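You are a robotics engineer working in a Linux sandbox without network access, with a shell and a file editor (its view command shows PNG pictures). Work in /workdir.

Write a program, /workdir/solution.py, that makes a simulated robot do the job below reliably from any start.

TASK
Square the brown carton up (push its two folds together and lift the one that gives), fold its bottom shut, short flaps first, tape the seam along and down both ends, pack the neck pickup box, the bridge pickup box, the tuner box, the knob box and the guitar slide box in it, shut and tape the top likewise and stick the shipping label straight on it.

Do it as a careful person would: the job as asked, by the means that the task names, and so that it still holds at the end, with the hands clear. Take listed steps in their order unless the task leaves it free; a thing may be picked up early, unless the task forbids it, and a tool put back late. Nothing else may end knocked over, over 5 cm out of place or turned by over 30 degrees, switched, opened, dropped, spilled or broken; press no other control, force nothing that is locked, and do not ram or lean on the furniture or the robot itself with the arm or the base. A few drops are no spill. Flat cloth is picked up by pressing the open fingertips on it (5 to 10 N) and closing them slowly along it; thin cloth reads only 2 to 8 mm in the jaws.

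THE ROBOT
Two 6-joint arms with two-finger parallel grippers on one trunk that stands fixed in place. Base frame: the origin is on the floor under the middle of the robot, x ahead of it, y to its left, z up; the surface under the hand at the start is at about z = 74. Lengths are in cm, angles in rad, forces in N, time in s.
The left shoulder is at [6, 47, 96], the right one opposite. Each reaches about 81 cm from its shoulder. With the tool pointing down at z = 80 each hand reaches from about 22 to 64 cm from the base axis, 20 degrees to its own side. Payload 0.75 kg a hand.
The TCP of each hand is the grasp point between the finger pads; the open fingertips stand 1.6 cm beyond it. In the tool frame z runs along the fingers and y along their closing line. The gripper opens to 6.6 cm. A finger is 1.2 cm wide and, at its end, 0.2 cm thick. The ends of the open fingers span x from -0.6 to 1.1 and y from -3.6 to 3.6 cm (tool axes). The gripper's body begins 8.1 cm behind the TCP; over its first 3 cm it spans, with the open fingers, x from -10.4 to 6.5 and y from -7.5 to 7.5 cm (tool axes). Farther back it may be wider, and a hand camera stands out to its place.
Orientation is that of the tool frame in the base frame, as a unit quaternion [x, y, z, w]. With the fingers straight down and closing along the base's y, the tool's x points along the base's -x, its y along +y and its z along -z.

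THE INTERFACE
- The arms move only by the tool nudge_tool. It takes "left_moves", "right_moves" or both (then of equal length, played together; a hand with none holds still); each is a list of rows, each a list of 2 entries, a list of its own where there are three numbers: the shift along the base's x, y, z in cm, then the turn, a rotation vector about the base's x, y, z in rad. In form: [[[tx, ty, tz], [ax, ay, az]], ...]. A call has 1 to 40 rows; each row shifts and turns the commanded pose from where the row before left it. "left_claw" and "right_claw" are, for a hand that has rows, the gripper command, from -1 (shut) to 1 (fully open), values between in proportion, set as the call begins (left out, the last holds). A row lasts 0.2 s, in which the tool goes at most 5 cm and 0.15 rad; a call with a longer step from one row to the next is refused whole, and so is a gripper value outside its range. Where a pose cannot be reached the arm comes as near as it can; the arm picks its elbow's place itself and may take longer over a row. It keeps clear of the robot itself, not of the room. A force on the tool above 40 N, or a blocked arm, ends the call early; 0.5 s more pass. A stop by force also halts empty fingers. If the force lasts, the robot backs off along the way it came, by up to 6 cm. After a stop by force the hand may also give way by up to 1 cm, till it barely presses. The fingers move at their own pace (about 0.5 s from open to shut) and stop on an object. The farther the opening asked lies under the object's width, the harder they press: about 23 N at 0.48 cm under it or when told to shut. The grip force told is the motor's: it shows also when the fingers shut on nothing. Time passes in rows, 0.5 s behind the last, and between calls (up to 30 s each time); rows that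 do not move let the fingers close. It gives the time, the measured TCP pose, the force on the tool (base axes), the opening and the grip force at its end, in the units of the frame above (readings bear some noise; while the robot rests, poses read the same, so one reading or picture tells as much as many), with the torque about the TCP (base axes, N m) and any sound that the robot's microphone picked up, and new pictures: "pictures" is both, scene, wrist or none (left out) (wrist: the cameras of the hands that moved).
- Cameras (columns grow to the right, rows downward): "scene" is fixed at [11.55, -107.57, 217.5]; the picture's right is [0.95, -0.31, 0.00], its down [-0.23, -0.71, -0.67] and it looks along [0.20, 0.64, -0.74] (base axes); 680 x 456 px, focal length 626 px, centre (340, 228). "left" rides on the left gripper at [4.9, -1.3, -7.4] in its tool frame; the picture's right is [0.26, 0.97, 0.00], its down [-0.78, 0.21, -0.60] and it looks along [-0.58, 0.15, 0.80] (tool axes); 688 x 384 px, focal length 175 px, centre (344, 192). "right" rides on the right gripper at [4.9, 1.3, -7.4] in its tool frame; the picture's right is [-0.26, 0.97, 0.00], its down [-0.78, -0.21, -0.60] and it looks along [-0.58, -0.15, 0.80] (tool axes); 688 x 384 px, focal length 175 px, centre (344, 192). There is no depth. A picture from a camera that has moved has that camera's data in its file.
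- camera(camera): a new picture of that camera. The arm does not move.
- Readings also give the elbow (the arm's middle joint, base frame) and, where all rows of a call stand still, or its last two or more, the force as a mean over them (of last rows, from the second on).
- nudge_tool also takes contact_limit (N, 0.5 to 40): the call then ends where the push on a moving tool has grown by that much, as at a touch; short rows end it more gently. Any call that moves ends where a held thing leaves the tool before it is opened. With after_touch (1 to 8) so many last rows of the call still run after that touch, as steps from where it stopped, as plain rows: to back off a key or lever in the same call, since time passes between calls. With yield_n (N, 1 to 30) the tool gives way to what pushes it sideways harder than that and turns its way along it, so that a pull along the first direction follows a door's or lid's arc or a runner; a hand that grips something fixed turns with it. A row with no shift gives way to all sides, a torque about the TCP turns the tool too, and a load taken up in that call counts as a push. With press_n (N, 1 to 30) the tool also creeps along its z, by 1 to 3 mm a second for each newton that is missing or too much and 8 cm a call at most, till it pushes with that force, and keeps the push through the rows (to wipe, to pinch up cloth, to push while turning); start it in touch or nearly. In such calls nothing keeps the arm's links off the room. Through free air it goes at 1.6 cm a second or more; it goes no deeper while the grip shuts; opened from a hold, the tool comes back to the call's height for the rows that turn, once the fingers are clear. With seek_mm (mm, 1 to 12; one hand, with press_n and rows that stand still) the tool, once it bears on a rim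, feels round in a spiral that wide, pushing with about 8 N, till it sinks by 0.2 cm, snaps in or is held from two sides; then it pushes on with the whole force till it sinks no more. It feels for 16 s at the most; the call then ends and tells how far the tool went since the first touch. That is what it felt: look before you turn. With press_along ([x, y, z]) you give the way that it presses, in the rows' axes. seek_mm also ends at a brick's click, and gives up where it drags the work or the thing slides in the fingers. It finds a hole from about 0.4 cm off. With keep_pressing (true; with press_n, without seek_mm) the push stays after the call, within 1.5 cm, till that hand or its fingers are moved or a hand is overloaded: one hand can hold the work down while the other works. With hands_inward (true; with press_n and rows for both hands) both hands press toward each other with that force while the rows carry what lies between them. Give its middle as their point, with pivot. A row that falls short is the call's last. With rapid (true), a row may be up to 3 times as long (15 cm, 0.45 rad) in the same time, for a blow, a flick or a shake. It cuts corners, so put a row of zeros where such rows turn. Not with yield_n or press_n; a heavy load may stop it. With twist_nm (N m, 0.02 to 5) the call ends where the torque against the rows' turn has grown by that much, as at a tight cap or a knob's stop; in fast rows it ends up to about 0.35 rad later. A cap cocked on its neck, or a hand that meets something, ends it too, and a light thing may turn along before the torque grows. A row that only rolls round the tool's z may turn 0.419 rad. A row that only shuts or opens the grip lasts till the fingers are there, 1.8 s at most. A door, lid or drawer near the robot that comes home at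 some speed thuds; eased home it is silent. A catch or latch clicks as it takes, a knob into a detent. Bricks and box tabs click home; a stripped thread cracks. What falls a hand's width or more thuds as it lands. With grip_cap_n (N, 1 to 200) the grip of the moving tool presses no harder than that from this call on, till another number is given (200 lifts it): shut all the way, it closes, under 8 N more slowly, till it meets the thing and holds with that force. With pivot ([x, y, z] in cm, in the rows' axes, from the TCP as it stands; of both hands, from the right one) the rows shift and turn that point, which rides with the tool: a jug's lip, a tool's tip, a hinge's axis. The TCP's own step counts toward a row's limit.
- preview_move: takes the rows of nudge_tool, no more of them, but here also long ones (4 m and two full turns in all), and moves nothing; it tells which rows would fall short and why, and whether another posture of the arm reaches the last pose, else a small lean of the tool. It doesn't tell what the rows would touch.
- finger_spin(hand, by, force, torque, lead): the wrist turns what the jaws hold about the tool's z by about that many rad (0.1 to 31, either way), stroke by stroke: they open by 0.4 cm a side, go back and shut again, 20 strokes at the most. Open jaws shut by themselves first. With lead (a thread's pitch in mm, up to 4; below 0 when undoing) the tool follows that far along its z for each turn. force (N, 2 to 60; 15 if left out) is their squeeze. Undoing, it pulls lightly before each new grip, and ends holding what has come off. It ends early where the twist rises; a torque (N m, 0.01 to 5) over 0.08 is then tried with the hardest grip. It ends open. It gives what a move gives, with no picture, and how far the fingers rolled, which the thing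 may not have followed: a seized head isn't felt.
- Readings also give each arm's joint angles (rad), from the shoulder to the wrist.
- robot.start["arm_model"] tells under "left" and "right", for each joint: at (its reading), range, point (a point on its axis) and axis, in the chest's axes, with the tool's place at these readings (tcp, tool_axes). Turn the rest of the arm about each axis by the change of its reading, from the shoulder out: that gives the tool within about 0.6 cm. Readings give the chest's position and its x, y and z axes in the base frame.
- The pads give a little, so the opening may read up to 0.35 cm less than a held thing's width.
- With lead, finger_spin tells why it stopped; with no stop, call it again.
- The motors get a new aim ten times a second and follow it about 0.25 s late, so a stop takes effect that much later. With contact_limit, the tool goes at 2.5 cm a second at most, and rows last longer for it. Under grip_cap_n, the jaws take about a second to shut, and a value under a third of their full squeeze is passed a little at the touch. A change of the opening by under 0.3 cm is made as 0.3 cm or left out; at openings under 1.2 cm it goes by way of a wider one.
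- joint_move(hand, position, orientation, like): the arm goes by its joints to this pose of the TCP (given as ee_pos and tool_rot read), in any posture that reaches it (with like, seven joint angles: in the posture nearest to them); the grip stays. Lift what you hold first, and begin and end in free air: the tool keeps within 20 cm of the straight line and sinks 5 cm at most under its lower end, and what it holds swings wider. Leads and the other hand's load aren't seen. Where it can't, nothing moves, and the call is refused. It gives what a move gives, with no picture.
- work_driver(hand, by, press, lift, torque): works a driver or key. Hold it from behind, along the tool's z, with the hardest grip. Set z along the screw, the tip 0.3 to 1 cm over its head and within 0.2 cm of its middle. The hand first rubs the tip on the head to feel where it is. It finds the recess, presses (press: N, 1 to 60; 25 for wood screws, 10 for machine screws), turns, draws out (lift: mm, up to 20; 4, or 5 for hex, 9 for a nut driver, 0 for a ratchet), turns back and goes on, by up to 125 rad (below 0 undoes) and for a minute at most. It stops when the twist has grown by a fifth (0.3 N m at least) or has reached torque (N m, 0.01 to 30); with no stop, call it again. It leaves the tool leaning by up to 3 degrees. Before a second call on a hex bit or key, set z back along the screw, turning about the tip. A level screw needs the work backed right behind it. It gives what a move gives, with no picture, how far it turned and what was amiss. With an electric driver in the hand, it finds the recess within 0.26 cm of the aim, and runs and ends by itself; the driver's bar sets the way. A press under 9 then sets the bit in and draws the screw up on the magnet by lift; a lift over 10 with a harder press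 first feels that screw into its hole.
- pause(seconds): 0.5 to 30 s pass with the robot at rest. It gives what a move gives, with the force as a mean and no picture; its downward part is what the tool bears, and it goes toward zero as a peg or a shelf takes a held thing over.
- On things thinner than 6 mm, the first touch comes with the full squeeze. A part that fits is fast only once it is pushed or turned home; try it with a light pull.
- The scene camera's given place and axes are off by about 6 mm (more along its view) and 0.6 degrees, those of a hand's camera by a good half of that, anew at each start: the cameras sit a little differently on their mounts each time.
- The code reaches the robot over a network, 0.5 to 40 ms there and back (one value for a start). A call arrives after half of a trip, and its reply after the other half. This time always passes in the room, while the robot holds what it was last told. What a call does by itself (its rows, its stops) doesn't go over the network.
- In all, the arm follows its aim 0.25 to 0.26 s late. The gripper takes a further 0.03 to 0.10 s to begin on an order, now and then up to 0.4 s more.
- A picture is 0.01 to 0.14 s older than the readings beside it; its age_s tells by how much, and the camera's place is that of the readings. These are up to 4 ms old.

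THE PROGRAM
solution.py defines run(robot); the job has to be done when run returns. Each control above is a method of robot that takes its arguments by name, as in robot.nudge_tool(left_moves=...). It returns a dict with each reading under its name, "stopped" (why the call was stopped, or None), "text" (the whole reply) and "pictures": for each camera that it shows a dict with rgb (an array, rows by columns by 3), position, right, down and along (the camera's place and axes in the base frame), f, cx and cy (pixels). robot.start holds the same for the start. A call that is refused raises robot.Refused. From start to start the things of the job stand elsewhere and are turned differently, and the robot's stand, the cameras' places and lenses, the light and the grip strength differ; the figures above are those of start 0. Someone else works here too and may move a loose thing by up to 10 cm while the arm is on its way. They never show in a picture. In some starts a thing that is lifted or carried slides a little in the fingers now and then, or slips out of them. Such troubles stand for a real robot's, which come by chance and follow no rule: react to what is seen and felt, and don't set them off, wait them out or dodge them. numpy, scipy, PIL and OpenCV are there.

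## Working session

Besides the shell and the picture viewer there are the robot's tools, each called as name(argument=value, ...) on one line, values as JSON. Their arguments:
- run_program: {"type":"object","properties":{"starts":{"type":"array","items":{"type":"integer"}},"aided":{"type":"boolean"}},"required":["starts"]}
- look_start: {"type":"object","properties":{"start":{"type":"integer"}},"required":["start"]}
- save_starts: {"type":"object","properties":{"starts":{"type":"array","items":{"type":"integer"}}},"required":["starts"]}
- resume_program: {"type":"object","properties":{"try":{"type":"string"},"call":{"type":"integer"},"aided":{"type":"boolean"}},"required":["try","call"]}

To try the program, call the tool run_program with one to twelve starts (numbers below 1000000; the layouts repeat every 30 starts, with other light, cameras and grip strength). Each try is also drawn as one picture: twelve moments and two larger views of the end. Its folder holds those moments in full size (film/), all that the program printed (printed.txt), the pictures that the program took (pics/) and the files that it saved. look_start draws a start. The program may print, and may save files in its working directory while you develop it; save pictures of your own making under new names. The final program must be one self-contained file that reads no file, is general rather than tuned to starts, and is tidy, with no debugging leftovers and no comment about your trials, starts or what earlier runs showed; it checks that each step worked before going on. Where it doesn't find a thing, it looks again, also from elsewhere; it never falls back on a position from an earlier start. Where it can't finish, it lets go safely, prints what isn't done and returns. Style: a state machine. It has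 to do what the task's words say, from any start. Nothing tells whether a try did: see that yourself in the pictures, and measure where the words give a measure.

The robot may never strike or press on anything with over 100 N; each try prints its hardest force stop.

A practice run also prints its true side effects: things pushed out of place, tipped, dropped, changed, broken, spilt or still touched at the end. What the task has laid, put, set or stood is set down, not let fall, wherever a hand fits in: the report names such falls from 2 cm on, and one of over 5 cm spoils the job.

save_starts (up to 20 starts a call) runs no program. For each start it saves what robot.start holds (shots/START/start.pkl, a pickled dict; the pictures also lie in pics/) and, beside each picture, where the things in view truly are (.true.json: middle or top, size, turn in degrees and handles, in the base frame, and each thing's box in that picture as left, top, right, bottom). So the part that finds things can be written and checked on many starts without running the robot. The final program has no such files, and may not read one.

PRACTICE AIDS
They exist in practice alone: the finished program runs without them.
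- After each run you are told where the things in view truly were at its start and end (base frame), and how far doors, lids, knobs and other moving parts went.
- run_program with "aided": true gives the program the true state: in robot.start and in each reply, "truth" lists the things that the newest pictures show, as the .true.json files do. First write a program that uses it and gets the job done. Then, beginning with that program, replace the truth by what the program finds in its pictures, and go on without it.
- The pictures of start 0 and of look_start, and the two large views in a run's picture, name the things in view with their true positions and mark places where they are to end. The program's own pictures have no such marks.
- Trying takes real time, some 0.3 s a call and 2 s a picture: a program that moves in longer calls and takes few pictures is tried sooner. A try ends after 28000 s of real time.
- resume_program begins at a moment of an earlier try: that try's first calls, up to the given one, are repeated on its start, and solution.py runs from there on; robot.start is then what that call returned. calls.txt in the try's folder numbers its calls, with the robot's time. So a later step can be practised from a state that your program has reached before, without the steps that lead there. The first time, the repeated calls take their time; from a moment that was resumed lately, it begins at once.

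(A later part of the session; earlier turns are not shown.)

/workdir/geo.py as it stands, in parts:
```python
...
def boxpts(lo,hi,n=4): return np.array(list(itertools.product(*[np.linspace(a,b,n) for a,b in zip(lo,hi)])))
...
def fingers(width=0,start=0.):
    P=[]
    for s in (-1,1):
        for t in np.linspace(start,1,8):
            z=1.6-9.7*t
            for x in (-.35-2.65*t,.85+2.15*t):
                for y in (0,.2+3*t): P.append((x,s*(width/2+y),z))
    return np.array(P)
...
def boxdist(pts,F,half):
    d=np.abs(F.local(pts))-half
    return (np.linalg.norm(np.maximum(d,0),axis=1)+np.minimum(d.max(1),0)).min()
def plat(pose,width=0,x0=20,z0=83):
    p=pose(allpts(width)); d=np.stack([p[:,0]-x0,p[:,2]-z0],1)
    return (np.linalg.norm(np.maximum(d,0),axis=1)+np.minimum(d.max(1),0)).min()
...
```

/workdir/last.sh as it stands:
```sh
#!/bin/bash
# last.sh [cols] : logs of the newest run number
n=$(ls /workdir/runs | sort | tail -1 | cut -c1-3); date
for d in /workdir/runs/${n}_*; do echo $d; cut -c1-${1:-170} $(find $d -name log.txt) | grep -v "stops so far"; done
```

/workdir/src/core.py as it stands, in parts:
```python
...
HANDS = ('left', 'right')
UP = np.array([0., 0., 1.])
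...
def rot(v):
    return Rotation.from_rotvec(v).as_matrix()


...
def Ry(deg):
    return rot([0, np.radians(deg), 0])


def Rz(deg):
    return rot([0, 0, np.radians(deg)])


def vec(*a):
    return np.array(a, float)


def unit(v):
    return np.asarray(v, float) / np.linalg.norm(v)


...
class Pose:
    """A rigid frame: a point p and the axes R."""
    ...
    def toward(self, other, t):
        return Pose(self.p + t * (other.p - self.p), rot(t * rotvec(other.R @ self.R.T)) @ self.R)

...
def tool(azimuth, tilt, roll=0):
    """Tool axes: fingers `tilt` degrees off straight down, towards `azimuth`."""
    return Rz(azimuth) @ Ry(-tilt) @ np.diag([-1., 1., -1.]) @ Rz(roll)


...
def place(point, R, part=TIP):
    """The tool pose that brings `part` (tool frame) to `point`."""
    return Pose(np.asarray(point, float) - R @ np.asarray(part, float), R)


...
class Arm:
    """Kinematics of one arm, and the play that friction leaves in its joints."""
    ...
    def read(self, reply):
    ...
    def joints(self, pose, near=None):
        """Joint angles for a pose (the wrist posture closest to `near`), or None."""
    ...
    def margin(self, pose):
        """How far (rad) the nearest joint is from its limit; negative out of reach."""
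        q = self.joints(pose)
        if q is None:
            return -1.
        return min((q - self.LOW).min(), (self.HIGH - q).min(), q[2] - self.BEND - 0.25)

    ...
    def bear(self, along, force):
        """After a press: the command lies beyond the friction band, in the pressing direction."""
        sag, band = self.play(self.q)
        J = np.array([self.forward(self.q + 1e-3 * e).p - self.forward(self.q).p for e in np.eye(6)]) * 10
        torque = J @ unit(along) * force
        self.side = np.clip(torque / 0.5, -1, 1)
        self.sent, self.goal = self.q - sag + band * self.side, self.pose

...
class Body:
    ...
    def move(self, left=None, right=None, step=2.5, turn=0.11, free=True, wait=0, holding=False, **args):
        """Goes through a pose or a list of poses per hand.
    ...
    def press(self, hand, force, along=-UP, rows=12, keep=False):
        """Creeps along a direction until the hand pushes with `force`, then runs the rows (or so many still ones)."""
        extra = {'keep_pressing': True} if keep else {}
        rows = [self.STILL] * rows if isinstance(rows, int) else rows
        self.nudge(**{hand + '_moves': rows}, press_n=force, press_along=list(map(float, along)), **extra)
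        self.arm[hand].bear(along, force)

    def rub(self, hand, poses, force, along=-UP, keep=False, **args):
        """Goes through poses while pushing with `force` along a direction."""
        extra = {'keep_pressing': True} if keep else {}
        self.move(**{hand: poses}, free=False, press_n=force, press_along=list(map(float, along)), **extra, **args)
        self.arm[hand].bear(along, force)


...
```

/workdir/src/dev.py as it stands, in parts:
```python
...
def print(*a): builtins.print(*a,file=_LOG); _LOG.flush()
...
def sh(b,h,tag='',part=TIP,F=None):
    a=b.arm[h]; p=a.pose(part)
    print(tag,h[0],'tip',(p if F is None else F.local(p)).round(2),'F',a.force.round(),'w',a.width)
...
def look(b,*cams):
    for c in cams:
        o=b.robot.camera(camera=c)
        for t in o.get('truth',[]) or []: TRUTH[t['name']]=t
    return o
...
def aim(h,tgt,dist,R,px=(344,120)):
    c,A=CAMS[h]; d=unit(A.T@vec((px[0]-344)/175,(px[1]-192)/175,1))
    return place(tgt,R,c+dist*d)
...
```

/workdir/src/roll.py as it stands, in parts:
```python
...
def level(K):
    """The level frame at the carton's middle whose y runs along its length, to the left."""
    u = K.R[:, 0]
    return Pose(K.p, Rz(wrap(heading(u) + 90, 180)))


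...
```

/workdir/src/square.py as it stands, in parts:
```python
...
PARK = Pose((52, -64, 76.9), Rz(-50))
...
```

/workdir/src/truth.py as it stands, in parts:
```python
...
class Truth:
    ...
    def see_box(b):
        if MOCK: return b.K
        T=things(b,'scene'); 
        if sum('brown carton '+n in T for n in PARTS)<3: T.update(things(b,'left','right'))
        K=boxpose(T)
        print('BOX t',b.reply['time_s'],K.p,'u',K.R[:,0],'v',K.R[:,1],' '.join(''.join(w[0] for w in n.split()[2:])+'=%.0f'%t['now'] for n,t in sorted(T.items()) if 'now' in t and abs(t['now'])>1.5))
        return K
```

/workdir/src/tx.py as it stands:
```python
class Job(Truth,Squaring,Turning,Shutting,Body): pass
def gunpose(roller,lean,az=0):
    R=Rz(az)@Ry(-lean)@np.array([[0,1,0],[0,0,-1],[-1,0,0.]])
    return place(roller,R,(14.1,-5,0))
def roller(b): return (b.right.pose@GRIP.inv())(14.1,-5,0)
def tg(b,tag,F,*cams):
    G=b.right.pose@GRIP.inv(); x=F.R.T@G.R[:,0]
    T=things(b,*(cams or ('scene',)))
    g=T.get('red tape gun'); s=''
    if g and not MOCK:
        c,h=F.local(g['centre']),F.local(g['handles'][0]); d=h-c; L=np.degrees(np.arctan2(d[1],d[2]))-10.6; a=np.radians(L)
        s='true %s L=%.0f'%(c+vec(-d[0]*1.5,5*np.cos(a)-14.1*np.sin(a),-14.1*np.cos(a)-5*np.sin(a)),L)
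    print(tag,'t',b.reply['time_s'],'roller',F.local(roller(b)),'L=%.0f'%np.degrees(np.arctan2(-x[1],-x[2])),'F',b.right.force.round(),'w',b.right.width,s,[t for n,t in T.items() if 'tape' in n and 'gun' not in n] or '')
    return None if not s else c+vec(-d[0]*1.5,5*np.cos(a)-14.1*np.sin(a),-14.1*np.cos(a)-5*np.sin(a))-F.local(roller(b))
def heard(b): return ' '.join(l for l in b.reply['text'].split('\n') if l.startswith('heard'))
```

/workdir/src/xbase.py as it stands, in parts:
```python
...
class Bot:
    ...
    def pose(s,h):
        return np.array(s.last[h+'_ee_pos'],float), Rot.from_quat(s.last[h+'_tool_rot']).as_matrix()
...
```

View /workdir/pics/v.png

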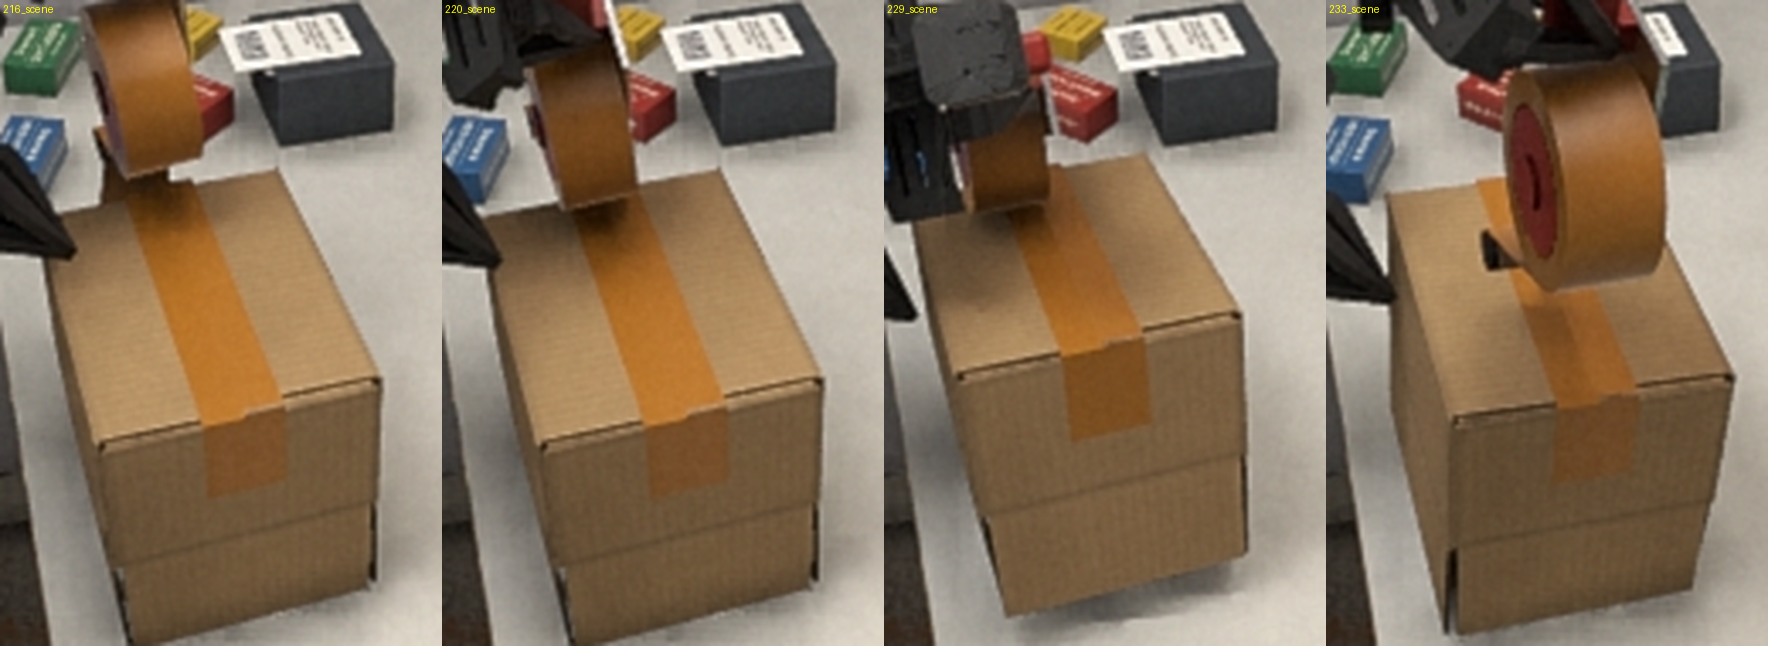

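View /workdir/pics/w.png

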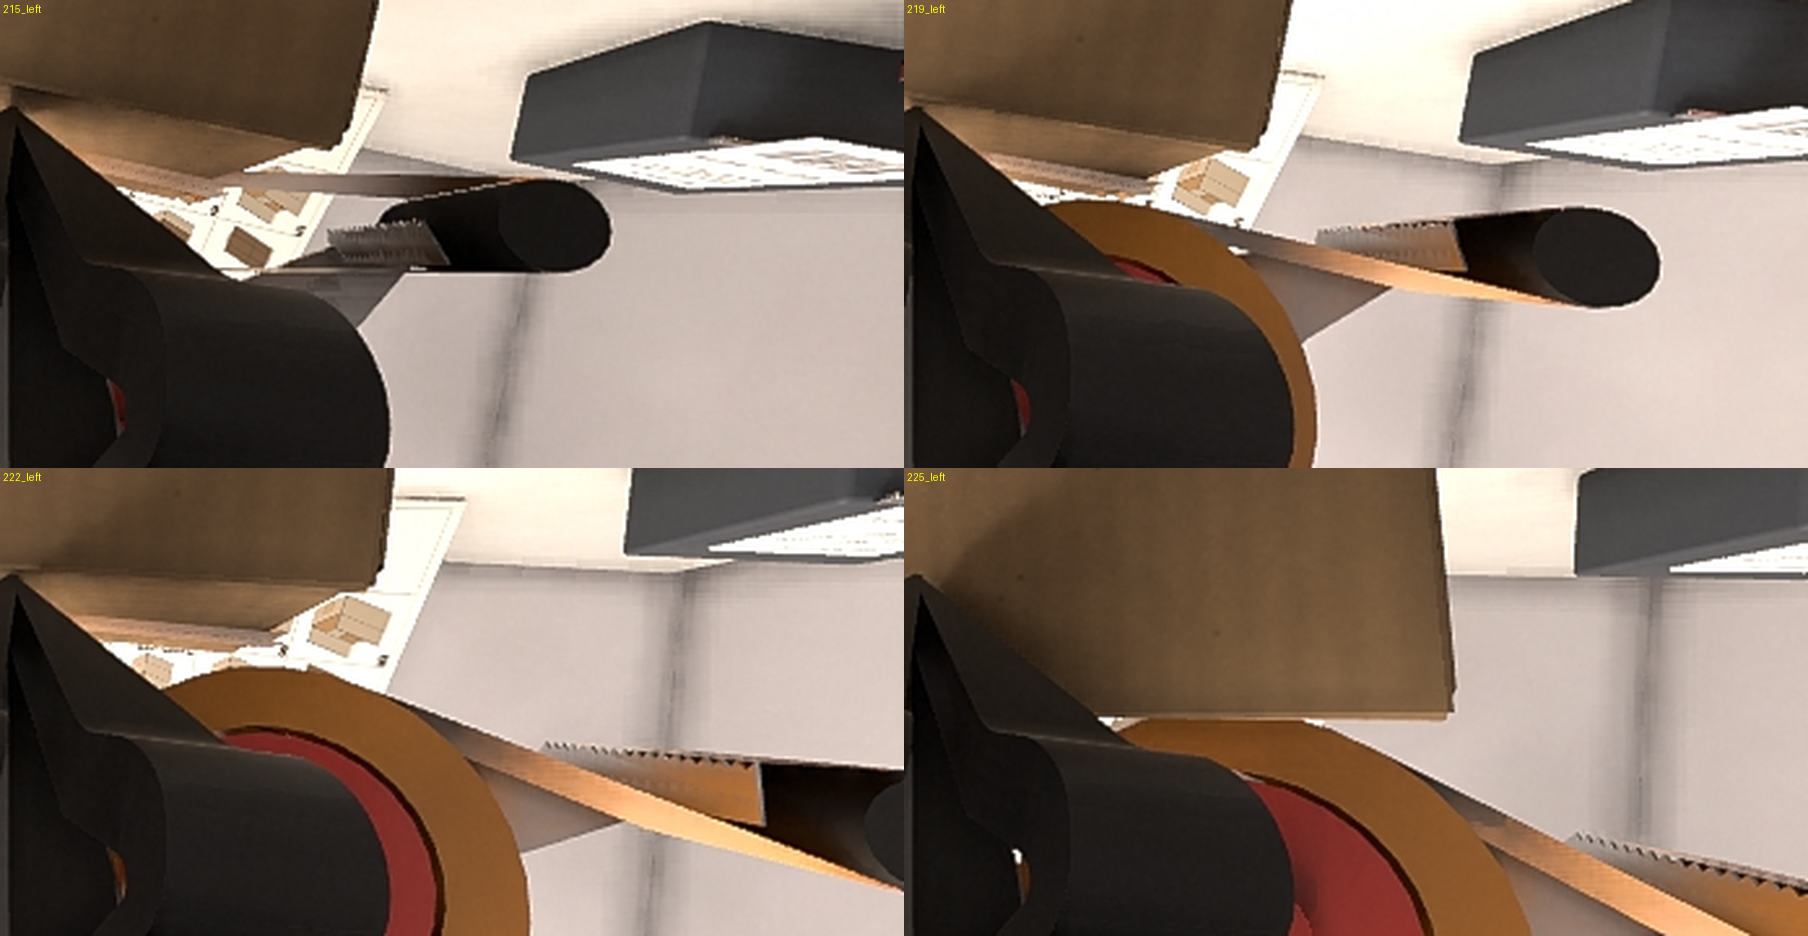

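```bash
cd /workdir && cat > kin.py <<'EOF'
"""dev: arm clearances and kinematic checks"""
exec(open('/workdir/geo.py').read().split("if __name__")[0])
from scipy.spatial import cKDTree
A={h:Arm(h) for h in HANDS}
def body2():
    return np.vstack([boxpts((-2.5,-7.5,-11.1),(2.5,7.5,-8.1),6),boxpts((-10.4,-2.5,-14),(-3,2.5,-8.8),5),boxpts((3,-3,-11.5),(7,3.5,-7.2)),boxpts((-3,-3,-22),(3,3,-11),5)])
def elbow(arm,q):
    a=q[1]+arm.BEND; return arm.shoulder+rot([0,0,q[0]])@(arm.UPPER*vec(np.sin(a),0,np.cos(a)))
def cloud(h,pose,width=0,fing=True):
    arm=A[h]; q=arm.joints(pose); P=[pose(body2())]+([pose(fingers(width))] if fing else [])
    if q is not None:
        e=elbow(arm,q); w=pose(0,0,-20); d=unit(w-e); n=unit(np.cross(d,UP)); m=np.cross(d,n)
        P.append(np.array([e+t*(w-e)+3*(np.cos(a)*n+np.sin(a)*m) for t in np.linspace(0,1,16) for a in np.arange(8)*np.pi/4]))
    return np.vstack(P)
def dist(a,b): return cKDTree(a).query(b)[0].min()
def gunpts():
    c=lambda x,y,r,z0,z1:[(x+r*np.cos(a),y+r*np.sin(a),z) for a in np.arange(24)*np.pi/12 for z in np.linspace(z0,z1,3)]
    return np.array(c(2.7,.75,5.5,-2.9,2.9)+c(14.1,-5,1.25,-2.9,2.9)+list(boxpts((-15.35,-3,-2.9),(-3.4,-.5,.5),5)))
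def gunpose(roller,lean,az=0):
    R=Rz(az)@Ry(-lean)@np.array([[0,1,0],[0,0,-1],[-1,0,0.]])
    return place(roller,R,(14.1,-5,0))
def follow(h,poses,near=None,n=6):
    arm=A[h]; Q=[]; q=near
    for a,b in zip(poses,poses[1:]):
        for t in np.linspace(0,1,n):
            q=arm.joints(a.toward(b,t),q)
            if q is None: return None
            Q.append(q)
    return np.array(Q)
def qmargin(Q): return min((Q-Arm.LOW).min(),(Arm.HIGH-Q).min(),Q[:,2].min()-Arm.BEND-.25)
EOF
cat > /tmp/k3.py <<'EOF'
exec(open('/workdir/kin.py').read())
G=lambda t:place((-4.6,-1.76,-.9),tool(0,t,180),(0,0,0))
F=Pose((42.4,-7.9,87.1),Rz(3))
hold=F@place((-6,6,5.3),tool(-20,52))
for y,z,L in ((10,6,-13),(19.5,4.3,-14),(19.3,5.5,-30)):
    print('old',dist(cloud('left',hold),cloud('right',F@gunpose((-2,y,z),L,-90)@G(40))))
path=[(-15,.3,-56),(-12.6,.3,-56),(-12.6,5,-56),(-12.3,7.2,-45),(-10,7,-20),(-9.5,6.4,-15),(10.5,6.4,-15),(18,4.5,-15),(18.6,3,-28)]
for tau in (30,40,50):
  for xc,yc,yaw in ((40,0,0),(43,0,0),(40,-4,0),(43,-4,0),(40,-8,0),(43,-8,0),(42,0,15),(42,-4,15),(42,-8,15),(42,0,-8),(42,-4,-8)):
    s='tau %d %s'%(tau,(xc,yc,yaw))
    for zc in (87.1,79.3):
        F=Pose((xc,yc,zc),Rz(yaw)); P=[F@gunpose((0,y,z),L,-90)@G(tau) for y,z,L in path]
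        for bend in (1,-1):
            Q=follow('right',P,A['right'].joints(P[0],vec(0,0,0,0,bend,0)))
            s+=' | none' if Q is None else ' | m %.2f q5 %.2f..%.2f'%(qmargin(Q),Q[:,4].min(),Q[:,4].max())
    print(s)
EOF
python3 /tmp/k3.py; cat tab.py | head -30
```

```text
old 0.9466946925433513
old 0.37099838365843485
old 0.288200160074911
tau 30 (40, 0, 0) | none | none | m 0.20 q5 -1.18..-0.45 | m 0.20 q5 -1.18..-0.45
tau 30 (43, 0, 0) | none | none | m 0.02 q5 -1.19..-0.40 | m 0.02 q5 -1.19..-0.40
tau 30 (40, -4, 0) | m 0.34 q5 -1.21..-0.11 | m 0.34 q5 -1.21..-0.11 | m 0.37 q5 -1.19..-0.37 | m 0.37 q5 -1.19..-0.37
tau 30 (43, -4, 0) | m 0.22 q5 -1.19..-0.11 | m 0.22 q5 -1.19..-0.11 | m 0.47 q5 -1.12..-0.33 | m 0.47 q5 -1.12..-0.33
tau 30 (40, -8, 0) | m 0.38 q5 -0.85..1.11 | m 0.38 q5 -0.85..1.11 | m 0.36 q5 -1.20..-0.28 | m 0.36 q5 -1.20..-0.28
tau 30 (43, -8, 0) | m 0.48 q5 -0.83..1.08 | m 0.48 q5 -0.83..1.08 | m 0.46 q5 -1.13..-0.25 | m 0.46 q5 -1.13..-0.25
tau 30 (42, 0, 15) | m 0.37 q5 0.13..0.98 | m -1.91 q5 -0.98..-0.13 | m 0.54 q5 -0.95..-0.10 | m 0.54 q5 -0.95..-0.10
tau 30 (42, -4, 15) | m 0.67 q5 0.18..0.88 | m -2.00 q5 -0.88..-0.18 | m 0.04 q5 -0.76..0.99 | m 0.68 q5 -0.99..0.76
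tau 30 (42, -8, 15) | m 0.82 q5 0.23..0.91 | m -2.07 q5 -0.91..-0.23 | m 0.32 q5 -0.70..1.03 | m 0.60 q5 -1.03..0.70
tau 30 (42, 0, -8) | none | none | none | none
tau 30 (42, -4, -8) | none | none | m 0.28 q5 -1.27..-0.54 | m 0.28 q5 -1.27..-0.54
tau 40 (40, 0, 0) | none | none | m 0.08 q5 -1.23..-0.15 | m 0.08 q5 -1.23..-0.15
tau 40 (43, 0, 0) | none | none | none | none
tau 40 (40, -4, 0) | m 0.20 q5 0.20..1.27 | m -1.87 q5 -1.27..-0.20 | m 0.34 q5 -1.02..1.07 | m 0.34 q5 -1.02..1.07
tau 40 (43, -4, 0) | m -0.01 q5 0.21..1.31 | m -1.79 q5 -1.31..-0.21 | m 0.41 q5 -0.97..1.07 | m 0.41 q5 -0.97..1.07
tau 40 (40, -8, 0) | m 0.46 q5 0.31..1.14 | m -1.91 q5 -1.14..-0.31 | m 0.43 q5 -0.98..1.05 | m 0.43 q5 -1.05..0.98
tau 40 (43, -8, 0) | m 0.45 q5 0.30..1.14 | m -1.83 q5 -1.14..-0.30 | m 0.04 q5 -0.96..1.00 | m 0.53 q5 -1.00..0.96
tau 40 (42, 0, 15) | m 0.15 q5 0.40..1.12 | m -1.53 q5 -1.12..-0.40 | m 0.49 q5 0.19..0.89 | m -1.81 q5 -0.89..-0.19
tau 40 (42, -4, 15) | m 0.53 q5 0.45..0.97 | m -1.56 q5 -0.97..-0.45 | m 0.68 q5 0.23..0.94 | m -1.91 q5 -0.94..-0.23
tau 40 (42, -8, 15) | m 0.77 q5 0.50..0.95 | m -1.56 q5 -0.95..-0.50 | m 0.77 q5 0.27..1.00 | m -2.00 q5 -1.00..-0.27
tau 40 (42, 0, -8) | none | none | none | none
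tau 40 (42, -4, -8) | none | none | m 0.20 q5 -1.24..-0.22 | m 0.20 q5 -1.24..-0.22
tau 50 (40, 0, 0) | none | none | none | none
tau 50 (43, 0, 0) | none | none | none | none
tau 50 (40, -4, 0) | m -0.12 q5 0.47..1.46 | m -1.60 q5 -1.46..-0.47 | m 0.41 q5 0.23..1.13 | m -1.80 q5 -1.13..-0.23
tau 50 (43, -4, 0) | none | none | m 0.27 q5 0.26..1.15 | m -1.70 q5 -1.15..-0.26
tau 50 (40, -8, 0) | m 0.42 q5 0.57..1.23 | m -1.60 q5 -1.23..-0.57 | m 0.52 q5 0.33..1.01 | m -1.83 q5 -1.01..-0.33
tau 50 (43, -8, 0) | m 0.28 q5 0.57..1.26 | m -1.51 q5 -1.26..-0.57 | m 0.60 q5 0.34..1.01 | m -1.73 q5 -1.01..-0.34
tau 50 (42, 0, 15) | none | none | m 0.31 q5 0.45..1.03 | m -1.33 q5 -1.03..-0.45
tau 50 (42, -4, 15) | m 0.32 q5 0.68..1.15 | m -1.17 q5 -1.15..-0.68 | m 0.63 q5 0.46..0.97 | m -1.32 q5 -0.97..-0.46
tau 50 (42, -8, 15) | m 0.61 q5 0.61..1.05 | m -1.13 q5 -1.05..-0.61 | m 0.75 q5 0.39..1.03 | m -1.28 q5 -1.03..-0.39
tau 50 (42, 0, -8) | none | none | none | none
tau 50 (42, -4, -8) | none | none | m -1.87 q5 -1.32..-0.09 | m -1.87 q5 -1.32..-0.09
import json,pickle,numpy as np
def things(s):
    T={}
    for c in ('scene','left','right'):
        for t in json.load(open(f'shots/{s}/pics/000_{c}.true.json'))['things']:
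            T.setdefault(t['name'],t)
    return T
if __name__=='__main__':
    names=set()
    for s in range(30):
        T=things(s); names|=set(T)
    print(names)
    for n in ['brown carton inside','red tape gun','shipping label','neck pickup box','bridge pickup box','tuner box','knob box','guitar slide box']:
        print(n)
        for s in range(30):
            t=things(s).get(n)
            if t: print('  ',s,t.get('centre',t.get('top')),t['size'],t['yaw'],t.get('handles',''), end=';' if s%2==0 else '\n')
            else: print('  ',s,None)
```

```bash
cd /workdir && cat > /tmp/k4.py <<'EOF'
exec(open('/workdir/kin.py').read())
G=place((-4.6,-1.76,-.9),tool(0,45,180),(0,0,0))
path=[(-3,6.4,-15),(2,6.4,-15),(6,6.4,-15),(10.5,6.4,-15),(14,5.5,-15),(18,4.5,-15),(18.6,3,-30)]
res=[]
Fs=[Pose((42,-6,z),Rz(14)) for z in (87.1,79.3)]
R=[cKDTree(np.vstack([np.vstack([cloud('right',F@gunpose((0,y,z),L,-90)@G,2.2),(F@gunpose((0,y,z),L,-90))(gunpts())]) for y,z,L in path])) for F in Fs]
for yh in (0,3,6):
 for az in (-60,-45,-30,-15,0):
  for tilt in (55,65,75):
   for roll in (0,45,90,135,180,-45,-90,-135):
    d=[];m=[];c=[];qq=[];pl=[]
    for F,T in zip(Fs,R):
        P=F@place((-6.3,yh,5.3),tool(az,tilt,roll)); q=A['left'].joints(P)
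        if q is None: m.append(-1); break
        m.append(A['left'].margin(P)); qq.append(q)
        C=cloud('left',P,0,False); d.append(T.query(C)[0].min())
        c.append(boxdist(np.vstack([P(body2()),P(fingers(0,.3))]),F,vec(8.3,11.3,5.2))); pl.append(min(plat(P,0,16),C[:,2].min()-74))
    if min(m)>.15 and min(c)>.3 and min(pl)>2 and min(q[4] for q in qq)>.3: res.append((min(d),yh,az,tilt,roll,min(m),min(c),min(pl),qq[0]))
res.sort(key=lambda r:-r[0])
for r in res[:25]: print(np.array(r[:-1]).round(1),r[-1])
print([ (round(r[0],1),r[1:5]) for r in res if r[4]==0][:8])
print([ (round(r[0],1),r[1:5]) for r in res if r[4]==45][:8])
print([ (round(r[0],1),r[1:5]) for r in res if r[4]==-45][:8])
for F in Fs:
    P=F@place((0,5,5.3),tool(-90,35)); print(A['left'].joints(P), [round(dist(cloud('left',P,6.6),np.vstack([cloud('right',F@gunpose((0,y,6.4),-15,-90)@G,2.2),(F@gunpose((0,y,6.4),-15,-90))(gunpts())])),1) for y in (-9,-6,-3,0)])
EOF
python3 /tmp/k4.py
```

```text
[  5.5   6.  -30.   75.  135.    0.5   0.9   2.5] [-1.38  0.58  1.72  1.68  1.05  0.09]
[  5.1   6.  -15.   75.  135.    0.3   1.    2.2] [-1.42  0.72  1.45  1.44  1.29  0.23]
[  5.    6.  -15.   75.  -90.    0.3   0.6   3.5] [-1.41  0.7   1.47  1.45  1.28  2.58]
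[  4.9   6.  -15.   75.   90.    0.3   0.7   3.5] [-1.42  0.72  1.44  1.44  1.29 -0.55]
[  4.8   6.  -15.   75.  180.    0.3   0.8   3. ] [-1.42  0.72  1.46  1.45  1.28  1.01]
[   4.8    6.   -15.    75.  -135.     0.3    0.7    2.2] [-1.42  0.71  1.47  1.45  1.28  1.79]
[  4.5   3.  -15.   75.   45.    0.3   0.7   2.8] [-1.41  0.8   1.27  1.42  1.29 -1.24]
[  4.4   6.    0.   75.  135.    0.2   1.1   2.5] [-1.42  0.9   1.09  1.29  1.55  0.36]
[   4.4    3.   -15.    75.  -135.     0.3    0.7    2.5] [-1.41  0.8   1.29  1.42  1.29  1.88]
[   4.3    0.   -15.    75.  -135.     0.2    0.7    2.5] [-1.41  0.9   1.08  1.4   1.3   1.99]
[  4.2   3.  -15.   75.  180.    0.3   0.8   3. ] [-1.41  0.81  1.28  1.42  1.29  1.1 ]
[  4.2   6.    0.   75.  180.    0.2   1.2   3. ] [-1.42  0.89  1.11  1.29  1.55  1.13]
[  4.2   3.  -15.   75.  135.    0.3   1.    2.5] [-1.41  0.81  1.27  1.42  1.29  0.32]
[  4.2   3.  -30.   75.  135.    0.4   0.9   2.5] [-1.38  0.66  1.57  1.64  1.04  0.18]
[  4.1   3.  -45.   75.  135.    0.5   0.5   2.7] [-1.3   0.55  1.78  1.98  0.82 -0.03]
[   4.     6.     0.    75.  -135.     0.2    1.1    2.5] [-1.42  0.88  1.12  1.29  1.54  1.91]
[  4.    3.  -15.   75.   90.    0.3   0.7   3.9] [-1.41  0.81  1.26  1.42  1.29 -0.46]
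[  4.    3.  -15.   75.  -90.    0.3   0.6   3.9] [-1.41  0.79  1.29  1.42  1.29  2.67]
[  4.    6.    0.   75.  -90.    0.2   1.1   3.3] [-1.42  0.88  1.13  1.29  1.54  2.7 ]
[  3.9   6.  -30.   65.  135.    0.5   1.    2. ] [-1.36  0.52  1.67  1.46  0.93  0.31]
[ 3.9  6.   0.  75.  90.   0.2  1.1  3.4] [-1.42  0.9   1.09  1.29  1.55 -0.42]
[  3.9   0.  -15.   75.   45.    0.2   0.7   2.8] [-1.41  0.91  1.05  1.39  1.31 -1.13]
[  3.7   0.  -15.   75.  180.    0.2   0.8   3. ] [-1.41  0.91  1.07  1.4   1.3   1.21]
[   3.6    6.   -30.    65.  -135.     0.5    0.5    3.5] [-1.35  0.52  1.69  1.47  0.93  1.87]
[  3.5   0.  -15.   75.  -90.    0.2   0.6   3.9] [-1.4   0.9   1.09  1.4   1.3   2.78]
[(np.float64(2.8), (6, -15, 75, 0)), (np.float64(2.0), (6, 0, 75, 0)), (np.float64(1.9), (3, -15, 75, 0)), (np.float64(1.3), (0, -15, 75, 0)), (np.float64(0.7), (6, -15, 65, 0)), (np.float64(0.4), (0, -15, 65, 0)), (np.float64(0.4), (3, -15, 65, 0)), (np.float64(0.4), (6, 0, 55, 0))]
[(np.float64(4.5), (3, -15, 75, 45)), (np.float64(3.9), (0, -15, 75, 45)), (np.float64(3.5), (6, -15, 75, 45)), (np.float64(3.3), (6, 0, 75, 45)), (np.float64(3.0), (3, -15, 65, 45)), (np.float64(2.4), (6, -30, 65, 45)), (np.float64(2.4), (3, -30, 65, 45)), (np.float64(2.0), (0, -15, 65, 45))]
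[(np.float64(3.1), (0, -15, 75, -45)), (np.float64(2.2), (6, 0, 65, -45)), (np.float64(1.8), (6, -30, 55, -45)), (np.float64(1.7), (3, -15, 65, -45)), (np.float64(1.2), (3, -45, 55, -45)), (np.float64(1.1), (0, -15, 65, -45)), (np.float64(0.9), (6, -15, 55, -45)), (np.float64(0.9), (0, -30, 65, -45))]
[-0.85  0.51  1.38 -0.4   0.74  0.7 ] [np.float64(12.3), np.float64(9.3), np.float64(6.3), np.float64(3.4)]
[-0.85  0.61  1.47 -0.51  0.56  0.84] [np.float64(12.3), np.float64(9.3), np.float64(6.3), np.float64(3.4)]
```

```bash
cd /workdir && sed -n 153,170p runs/069_start7/calls.txt | cut -c1-120; cat mock.py; cat > src/t3.py <<'EOF'
GRIP=place((-4.6,-1.76,-.9),tool(0,40,180),(0,0,0))
def run(robot):
    b=Job(robot); b.K=Pose((42.4,-7.9,87.1),Rz(-87)); b.see_gun=lambda:PARK
    try:
        F=level(b.see_box()); off=vec(1.8,-1.2,0.4)
        def cal(tag,*c):
            o=tg(b,tag,F,*c); print('   ',b.right.q)
            if o is not None: off[:]=o-(.1,0,0)
        at=lambda y,z,lean:F@gunpose(vec(0,y,z)-off,lean,-90)@GRIP
        b.right.bear(-UP,5)
        L=b.left.goal
        hold=F@place((-6.3,5.5,5.3),tool(-22,68,90))
        b.move(left=[L+UP*2,L+vec(-2,6,4),hold+vec(-2,3,3),hold+UP*1.5],left_claw=-1); b.see_box(); look(b,'left')
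        b.press('left',12,keep=True); b.see_box(); look(b,'left'); sh(b,'left',F=F)
        b.rub('right',at(10,6.4,-15),5,step=.3); cal('along','left','scene')
        b.move(right=[at(13,6.6,-15),at(18.3,6,-15)],step=.4); cal('beyond','left','scene'); b.see_box()
        for z,L in ((5,-18),(4.2,-21),(3.5,-24),(3,-27),(2.5,-30)):
            b.move(right=at(18.6,z,L),free=False,step=.3); h=heard(b); cal('tip %d'%L,'left','scene')
            if 'snap' in h: break
        b.move(right=[at(20,6,-20),at(19,11,-15)],step=.8); cal('up','left','scene'); b.see_box()
        b.move(right=[at(0,13,-15),at(-15,13,-15)]); cal('away','left','scene'); b.see_box()
        b.move(left=[hold+vec(-1,0,3),hold+vec(-4,12,6)])
        for az in (-50,-90):
            b.move(left=F@aim('left',vec(0,11.3,3),17,tool(az,20,0),px=(344,100))); look(b,'left','scene')
    except (Failed,AssertionError) as e: print('FAILED',repr(e)); b.see_box()
EOF
./mk.sh src/square.py src/truth.py src/roll.py src/shut.py src/tx.py src/t3.py; LQ="[-0.85,0.51,1.38,-0.4,0.74,0.7]" RQ="[0.87,-0.11,1.84,-0.76,0.72,1.38]" python3 mock.py 7 | tail
```

```text
153 223.5 s camera
154 223.5 s camera
155 223.5 s camera
156 227.2 s nudge_tool
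157 227.2 s camera
158 229.4 s nudge_tool
159 229.4 s camera
160 232.7 s nudge_tool
161 232.7 s camera
162 232.7 s camera
163 235.2 s nudge_tool
164 235.2 s camera
165 235.2 s camera
166 238.1 s nudge_tool
167 238.1 s camera
168 238.2 s camera
169 242.3 s nudge_tool
170 242.3 s camera
"""kinematic stand-in for the robot: catches python errors and unreachable poses"""
import sys,os,pickle,runpy,numpy as np,json,copy
from scipy.spatial.transform import Rotation as Rot
s=int(sys.argv[1]) if len(sys.argv)>1 else 0
st=pickle.load(open(f'/workdir/shots/{s}/start.pkl','rb'))
from tab import things
if len(sys.argv)>2: st['right_ee_pos']=[35,-15,92]
os.chdir('/workdir'); TR=list(things(s).values())
os.makedirs('/tmp/mock',exist_ok=True); os.chdir('/tmp/mock')
sys.path.insert(0,'/workdir'); import geo
for h in ('left','right'):
    e=os.environ.get(h[0].upper()+'Q')
    if e:
        A=geo.Arm(h); q=np.array(eval(e)); P=A.forward(q); st[h+'_ee_pos']=P.p.tolist(); st[h+'_tool_rot']=Rot.from_matrix(P.R).as_quat().tolist(); st[h+'_joint angles']=np.insert(q*A.signs,2,0).tolist()
G=runpy.run_path('/workdir/solution.py',init_globals={'MOCK':True})
W=set()
def warn(n,h,k,*a):
    if (n,h,k) not in W: W.add((n,h,k)); import traceback; print('mock:',k,h,[f'{f.name}:{f.lineno}' for f in traceback.extract_stack() if 'solution' in f.filename][1:3],*a)
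class R:
    class Refused(Exception): pass
    def __init__(s):
        s.o=dict(st); s.o['truth']=TR; s.start=dict(s.o); s.n=0; s.q={}
    def nudge_tool(s,**k):
        n=0
        for h in ('left','right'):
            if h+'_claw' in k: s.o[h+'_grip_width']=(k[h+'_claw']+1)*3.3
            if h+'_moves' not in k: continue
            p=np.array(s.o[h+'_ee_pos']);M=Rot.from_quat(s.o[h+'_tool_rot']); n=len(k[h+'_moves']); assert 0<n<=40
            for t,a in k[h+'_moves']:
                assert np.linalg.norm(t)<=5 and np.linalg.norm(a)<=.15,('row',h,t,a)
                p=p+t;M=Rot.from_rotvec(a)*M
                P=geo.Pose(p,M.as_matrix()); A=geo.Arm(h); w=s.o[h+'_grip_width']; q0=s.q.get(h,np.delete(s.o[h+'_joint angles'],2)*A.signs); q=A.joints(P,q0)
                if q is None: warn(s.n,h,'reach',p); continue
                s.q[h]=q
                if min((q-A.LOW).min(),(A.HIGH-q).min())<.08 or q[2]<.42: warn(s.n,h,'limit',p,q)
                if abs(q-q0).max()>.45: warn(s.n,h,'fast joint',p,q)
                if geo.plat(P,w,16,83)<1.5: warn(s.n,h,'platform',p,geo.plat(P,w,16,83))
            s.o[h+'_ee_pos']=p.tolist();s.o[h+'_tool_rot']=M.as_quat().tolist()
            A=G['Arm'](h);P=G['Pose'](p,M.as_matrix());q=A.joints(P,np.delete(s.o[h+'_joint angles'],2)*A.signs)
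            q=s.q.get(h)
            if q is not None: s.o[h+'_joint angles']=np.insert(q*A.signs,2,0).tolist()
        s.n+=1;s.o['time_s']+=.5+.2*n; s.o['text']='';s.o['stopped']=None
        return dict(s.o)
    def joint_move(s,hand,position,orientation,like):
        s.o[hand+'_ee_pos']=position; s.o[hand+'_tool_rot']=orientation; s.o[hand+'_joint angles']=like; s.q[hand]=np.delete(like,2)*geo.Arm(hand).signs; s.n+=1; s.o['time_s']+=4
        return dict(s.o)
    def camera(s,camera): return dict(pictures={camera:st['pictures'][camera]},truth=TR,text='')
    def preview_move(s,**k): return dict(text='')
    def pause(s,seconds): return dict(s.o)
r=R();G['run'](r);print('mock ok',r.n,'calls',round(r.o['time_s']),'s')
mock ok 15 calls 45 s
```

resume_program(try="069_start7", call=161, aided=true)

```text
start 7: the program ran to its end; ended at 262 s after 31 calls; force stops 0; side effects: ship carton front bottom is still touched; ship gun is still touched; picture: runs/070_start7/film.png
truly, at the start (base frame, cm): neck pickup box middle [34.3, 33.8, 75.8], turned -113.0 degrees; brown carton inside top [44.3, 14.0, 82.3], turned -90.0 degrees; bridge pickup box middle [49.5, 39.4, 75.8], turned 130.0 degrees; tuner box middle [37.9, 51.3, 75.7], turned 65.0 degrees; knob box middle [52.6, 52.6, 75.3], turned -135.0 degrees; guitar slide box middle [56.0, -43.1, 75.5], turned 74.0 degrees; shipping label middle [59.3, 38.0, 81.5], turned -90.0 degrees; brown carton back bottom flap middle [39.7, -2.0, 75.1], turned to 0.0 degrees (shut 90.0, open 0.0); brown carton right bottom flap middle [40.1, -5.0, 74.5], turned to -0.0 degrees (shut 90.0, open 0.0); brown carton front bottom flap middle [39.7, 14.0, 74.2], turned to 0.0 degrees (shut 90.0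, open 0.0); brown carton left bottom flap middle [40.1, 17.0, 74.8], turned to 0.0 degrees (shut 90.0, open 0.0); brown carton back wall middle [48.8, -2.0, 75.1], turned to 178.0 degrees (shut 90.0, open 0.0); brown carton right wall middle [48.8, -5.0, 74.5], turned to 2.0 degrees (shut 90.0, open 0.0); brown carton left wall middle [48.8, 17.0, 74.8], turned to 2.0 degrees (shut 90.0, open 0.0); brown carton back top flap middle [57.9, -2.0, 75.1], turned to 0.0 degrees (shut 90.0, open 0.0); brown carton right top flap middle [57.5, -5.0, 74.5], turned to -0.0 degrees (shut 90.0, open 0.0)
truly, at the end (base frame, cm): brown carton middle [34.5, -8.7, 87.1], turned -88.0 degrees; neck pickup box middle [34.3, 33.8, 75.8], turned -113.0 degrees; brown carton inside top [42.6, -8.5, 91.6], turned -88.0 degrees; tuner box middle [37.9, 51.3, 75.7], turned 65.0 degrees; guitar slide box middle [56.0, -43.1, 75.5], turned 74.0 degrees; shipping label middle [59.3, 38.0, 81.5], turned -90.0 degrees; red tape gun middle [42.6, -0.6, 101.5], turned 94.0 degrees; brown carton front bottom flap middle [38.5, -8.6, 92.2], turned to 90.3 degrees (shut 90.0, open 0.0); brown carton left bottom flap middle [42.6, -1.0, 91.8], turned to 90.0 degrees (shut 90.0, open 0.0); brown carton left wall middle [42.3, 3.0, 87.1], turned to 92.2 degrees (shut 90.0, open 0.0); brown carton back bottom flap middle [46.7, -7.7, 92.2], turned to 90.1 degrees (shut 90.0, open 0.0); brown carton right bottom flap middle [42.7, -15.3, 91.8], turned to 90.0 degrees (shut 90.0, open 0.0); brown carton front top flap middle [34.4, -8.7, 78.0], turned to -1.5 degrees (shut 90.0, open 0.0); brown carton back wall middle [50.8, -7.6, 87.1], turned to 87.8 degrees (shut 90.0, open 0.0); brown carton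 right wall middle [43.0, -19.3, 87.1], turned to 92.2 degrees (shut 90.0, open 0.0); brown carton right top flap middle [43.0, -19.3, 78.4], turned to -0.0 degrees (shut 90.0, open 0.0)
truly, parts that move: brown carton back bottom flap turns from 90 (shut) to 0 (open) degrees: 0 at the start, 0 to 90.3 on the way, 90.1 at the end; brown carton right bottom flap turns from 90 (shut) to 0 (open) degrees: -0 at the start, -0 to 90 on the way, 90 at the end; brown carton front bottom flap turns from 90 (shut) to 0 (open) degrees: 0 at the start, 0 to 90.3 on the way, 90.3 at the end; brown carton left bottom flap turns from 90 (shut) to 0 (open) degrees: 0 at the start, 0 to 90 on the way, 90 at the end; brown carton back wall turns from 90 (shut) to 0 (open) degrees: 178 at the start, 87.7 to 178 on the way, 87.8 at the end; brown carton right wall turns from 90 (shut) to 0 (open) degrees: 2 at the start, 2 to 92.3 on the way, 92.2 at the end; brown carton left wall turns from 90 (shut) to 0 (open) degrees: 2 at the start, 2 to 92.3 on the way, 92.2 at the end; brown carton back top flap turns from 90 (shut) to 0 (open) degrees: 0 at the start, 0 to 1.5 on the way, 1.5 at the end
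```

```bash
cd /workdir && ./last.sh 200; ls runs/070_start7/pics | grep png | tail -32 | tr '\n' ' '
```

```text
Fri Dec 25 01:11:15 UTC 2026
/workdir/runs/070_start7
BOX t 232.7 [42.43 -7.98 87.13] u [ 0.05 -1.    0.  ] v [-0. -0. -1.] bbf=90 bw=88 fbf=90 lbf=90 lw=92 rbf=90 rw=92
  TXT ['heard: rip']
BOX t 237.1 [42.35 -8.13 87.12] u [ 0.04 -1.   -0.  ] v [-0.  0. -1.] bbf=90 bw=88 fbf=90 lbf=90 lw=92 rbf=90 rw=92
BOX t 240.0 [42.43 -8.15 87.13] u [ 0.04 -1.    0.  ] v [-0. -0. -1.] bbf=90 bw=88 fbf=90 lbf=90 lw=92 rbf=90 rw=92
 l tip [-7.54  4.6   5.2 ] F [-2.  8. 13.] w 0.0
  TXT ['heard: rip, rip, rip, rip, rip, rip']
  TXT ['heard: snap']
along t 250.1 roller [-3.16 12.21  4.06] L=-16 F [-4. -7. -1.] w 2.28 true [-0.81 12.15  5.15] L=-18 
    [ 1.1   0.25  1.41 -0.78  0.93  1.47]
beyond t 254.5 roller [-1.79 17.2   3.91] L=-12 F [ -6. -14.  -9.] w 2.26 true [ 0.27 17.1   4.9 ] L=-14 
    [ 1.16  0.5   1.01 -0.77  1.12  1.36]
BOX t 254.5 [42.64 -8.15 87.12] u [ 0.05 -1.    0.  ] v [-0. -0. -1.] bbf=90 bw=88 fbf=90 lbf=90 lw=92 rbf=90
tip -18 t 255.7 roller [-1.84 18.67  3.21] L=-17 F [ 8. 19. -2.] w 2.26 true [ 0.19 18.47  4.26] L=-20 
    [ 1.15  0.47  1.12 -0.77  1.02  1.48]
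tip -21 t 257.5 roller [-1.77 18.79  2.67] L=-21 F [ 7. 16. -2.] w 2.26 true [ 0.44 18.47  3.68] L=-23 
    [ 1.13  0.42  1.25 -0.81  0.92  1.59]
tip -24 t 259.1 roller [-1.64 19.08  3.24] L=-25 F [ 5. 13.  2.] w 2.26 true [ 0.46 18.57  4.15] L=-26 
    [ 1.12  0.36  1.36 -0.86  0.82  1.7 ]
tip -27 t 260.4 roller [-1.47 19.37  3.67] L=-28 F [ 4. 11.  3.] w 2.22 true [-0.86 18.08  4.07] L=-27 
    [ 1.11  0.32  1.44 -0.9   0.75  1.79]
tip -30 t 262.2 roller [ 0.03 20.23  4.19] L=-31 F [-2. -2. 10.] w 2.19 true [ 0.4  18.36  4.22] L=-28 
    [ 1.08  0.33  1.45 -0.93  0.67  1.83]
FAILED Failed('the right hand cannot reach [ 42.   5. 115.]')
BOX t 262.2 [42.63 -8.15 87.13] u [ 0.04 -1.    0.  ] v [-0. -0. -1.] bbf=90 bw=88 fbf=90 lbf=90 lw=92 rbf=90 rw=92
201_scene.png 202_scene.png 204_scene.png 205_left.png 207_scene.png 208_left.png 211_left.png 212_scene.png 214_left.png 215_scene.png 216_scene.png 218_left.png 219_scene.png 221_left.png 222_scene.png 224_left.png 225_scene.png 227_left.png 228_scene.png 230_left.png 231_scene.png 232_scene.png 
```

```bash
cd /workdir && sed -n 162,178p runs/070_start7/calls.txt | cut -c1-120; cat > src/t3.py <<'EOF'
GRIP=place((-4.6,-1.76,-.9),tool(0,40,180),(0,0,0))
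def run(robot):
    b=Job(robot); b.K=Pose((42.4,-7.9,87.1),Rz(-87)); b.see_gun=lambda:PARK
    try:
        F=level(b.see_box()); off=vec(2,-.2,0.9)
        def cal(tag,*c):
            o=tg(b,tag,F,*c); print('   ',b.right.q)
            if o is not None: off[:]=o-(.1,0,0)
        at=lambda y,z,lean:F@gunpose(vec(0,y,z)-off,lean,-90)@GRIP
        hold=F@place((-6.3,5.5,5.3),tool(-22,68,90))
        b.move(right=[at(17,8,-15),at(2,8,-15),at(2,7.2,-15)]); cal('back','left','scene')
        b.press('right',6,rows=8); cal('touch')
        b.rub('right',at(8,6.4,-15),5,step=.3); cal('along','left','scene')
        b.move(right=[at(12,6.6,-13),at(18.3,6.6,-13)],step=.4); cal('beyond','left','scene'); b.see_box()
        for z,L in ((5.6,-16),(4.8,-19),(4.2,-22),(3.5,-25),(3,-28),(2.5,-30)):
            b.move(right=at(18.6,z,L),free=False,step=.3); h=heard(b); cal('tip %d'%L,'left','scene')
            if 'snap' in h: break
        b.move(right=[at(20,5,-20),at(18,8,-20)],step=.8); cal('up','left','scene'); b.see_box()
        b.move(right=[at(10,10,-20),at(0,12,-15),at(-15,13,-15)]); cal('away','left','scene'); b.see_box()
        b.move(left=[hold+vec(-1,0,3),hold+vec(-4,12,6)])
        for az in (-50,-90):
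            b.move(left=F@aim('left',vec(0,11.3,3),17,tool(az,20,0),px=(344,100))); look(b,'left','scene')
    except (Failed,AssertionError) as e: print('FAILED',repr(e)); b.see_box()
EOF
./mk.sh src/square.py src/truth.py src/roll.py src/shut.py src/tx.py src/t3.py; LQ="[-1.38,0.58,1.72,1.68,1.05,-0.5]" RQ="[1.16,0.5,1.01,-0.77,1.12,1.36]" python3 mock.py 7 | tail; cat /tmp/mock/log.txt | tail -3
```

```text
162 232.8 s camera
163 237.1 s nudge_tool
164 237.1 s camera
165 237.1 s camera
166 240.0 s nudge_tool
167 240.1 s camera
168 240.1 s camera
169 248.6 s nudge_tool
170 250.1 s nudge_tool
171 250.1 s camera
172 250.1 s camera
173 254.5 s nudge_tool
174 254.5 s camera
175 254.5 s camera
176 254.5 s camera
177 255.7 s nudge_tool
178 255.7 s camera
mock ok 15 calls 38 s
    [ 1.13  0.37  1.14 -0.74  1.02  1.45]
away t 30.800000000000004 roller [ -1.81 -15.05  11.88] L=-15 F [-0.  1.  0.] w 6.6  
    [ 0.51 -0.37  1.86 -0.28  0.79  0.69]
```

resume_program(try="070_start7", call=174, aided=true)

```text
start 7: the program ran to its end; ended at 293 s after 46 calls; force stops 0; side effects: ship gun is still touched; picture: runs/071_start7/film.png
truly, at the start (base frame, cm): neck pickup box middle [34.3, 33.8, 75.8], turned -113.0 degrees; brown carton inside top [44.3, 14.0, 82.3], turned -90.0 degrees; bridge pickup box middle [49.5, 39.4, 75.8], turned 130.0 degrees; tuner box middle [37.9, 51.3, 75.7], turned 65.0 degrees; knob box middle [52.6, 52.6, 75.3], turned -135.0 degrees; guitar slide box middle [56.0, -43.1, 75.5], turned 74.0 degrees; shipping label middle [59.3, 38.0, 81.5], turned -90.0 degrees; brown carton back bottom flap middle [39.7, -2.0, 75.1], turned to 0.0 degrees (shut 90.0, open 0.0); brown carton right bottom flap middle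 [40.1, -5.0, 74.5], turned to -0.0 degrees (shut 90.0, open 0.0); brown carton front bottom flap middle [39.7, 14.0, 74.2], turned to 0.0 degrees (shut 90.0, open 0.0); brown carton left bottom flap middle [40.1, 17.0, 74.8], turned to 0.0 degrees (shut 90.0, open 0.0); brown carton back wall middle [48.8, -2.0, 75.1], turned to 178.0 degrees (shut 90.0, open 0.0); brown carton right wall middle [48.8, -5.0, 74.5], turned to 2.0 degrees (shut 90.0, open 0.0); brown carton left wall middle [48.8, 17.0, 74.8], turned to 2.0 degrees (shut 90.0, open 0.0); brown carton back top flap middle [57.9, -2.0, 75.1], turned to 0.0 degrees (shut 90.0, open 0.0); brown carton right top flap middle [57.5, -5.0, 74.5], turned to -0.0 degrees (shut 90.0, open 0.0)
truly, at the end (base frame, cm): brown carton middle [34.3, -8.8, 87.1], turned -88.0 degrees; neck pickup box middle [34.3, 33.8, 75.8], turned -113.0 degrees; brown carton inside top [42.4, -8.5, 91.6], turned -88.0 degrees; tuner box middle [37.9, 51.3, 75.7], turned 65.0 degrees; guitar slide box middle [56.0, -43.1, 75.5], turned 74.0 degrees; shipping label middle [59.3, 38.0, 81.5], turned -90.0 degrees; red tape gun middle [43.9, -31.0, 113.5], turned 102.0 degrees; brown carton left bottom flap middle [42.4, -1.1, 91.8], turned to 89.9 degrees (shut 90.0, open 0.0); brown carton left wall middle [42.1, 3.0, 87.1], turned to 92.2 degrees (shut 90.0, open 0.0); brown carton back bottom flap middle [46.5, -7.7, 92.2], turned to 89.9 degrees (shut 90.0, open 0.0); brown carton front bottom flap middle [38.3, -8.6, 92.2], turned to 90.2 degrees (shut 90.0, open 0.0); brown carton back wall middle [50.6, -7.6, 87.1], turned to 87.8 degrees (shut 90.0, open 0.0); brown carton right bottom flap middle [42.5, -15.3, 91.8],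 turned to 89.9 degrees (shut 90.0, open 0.0); brown carton left top flap middle [42.1, 3.0, 78.4], turned to 0.0 degrees (shut 90.0, open 0.0); brown carton back top flap middle [50.5, -7.6, 78.0], turned to 1.1 degrees (shut 90.0, open 0.0); brown carton front top flap middle [34.3, -8.8, 78.0], turned to -0.1 degrees (shut 90.0, open 0.0)
truly, parts that move: brown carton back bottom flap turns from 90 (shut) to 0 (open) degrees: 0 at the start, 0 to 90.3 on the way, 89.9 at the end; brown carton right bottom flap turns from 90 (shut) to 0 (open) degrees: -0 at the start, -0 to 90 on the way, 89.9 at the end; brown carton front bottom flap turns from 90 (shut) to 0 (open) degrees: 0 at the start, 0 to 90.3 on the way, 90.2 at the end; brown carton left bottom flap turns from 90 (shut) to 0 (open) degrees: 0 at the start, 0 to 90 on the way, 89.9 at the end; brown carton back wall turns from 90 (shut) to 0 (open) degrees: 178 at the start, 87.7 to 178 on the way, 87.8 at the end; brown carton right wall turns from 90 (shut) to 0 (open) degrees: 2 at the start, 2 to 92.3 on the way, 92.2 at the end; brown carton left wall turns from 90 (shut) to 0 (open) degrees: 2 at the start, 2 to 92.3 on the way, 92.2 at the end; brown carton back top flap turns from 90 (shut) to 0 (open) degrees: 0 at the start, 0 to 2.5 on the way, 1.1 at the end
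```

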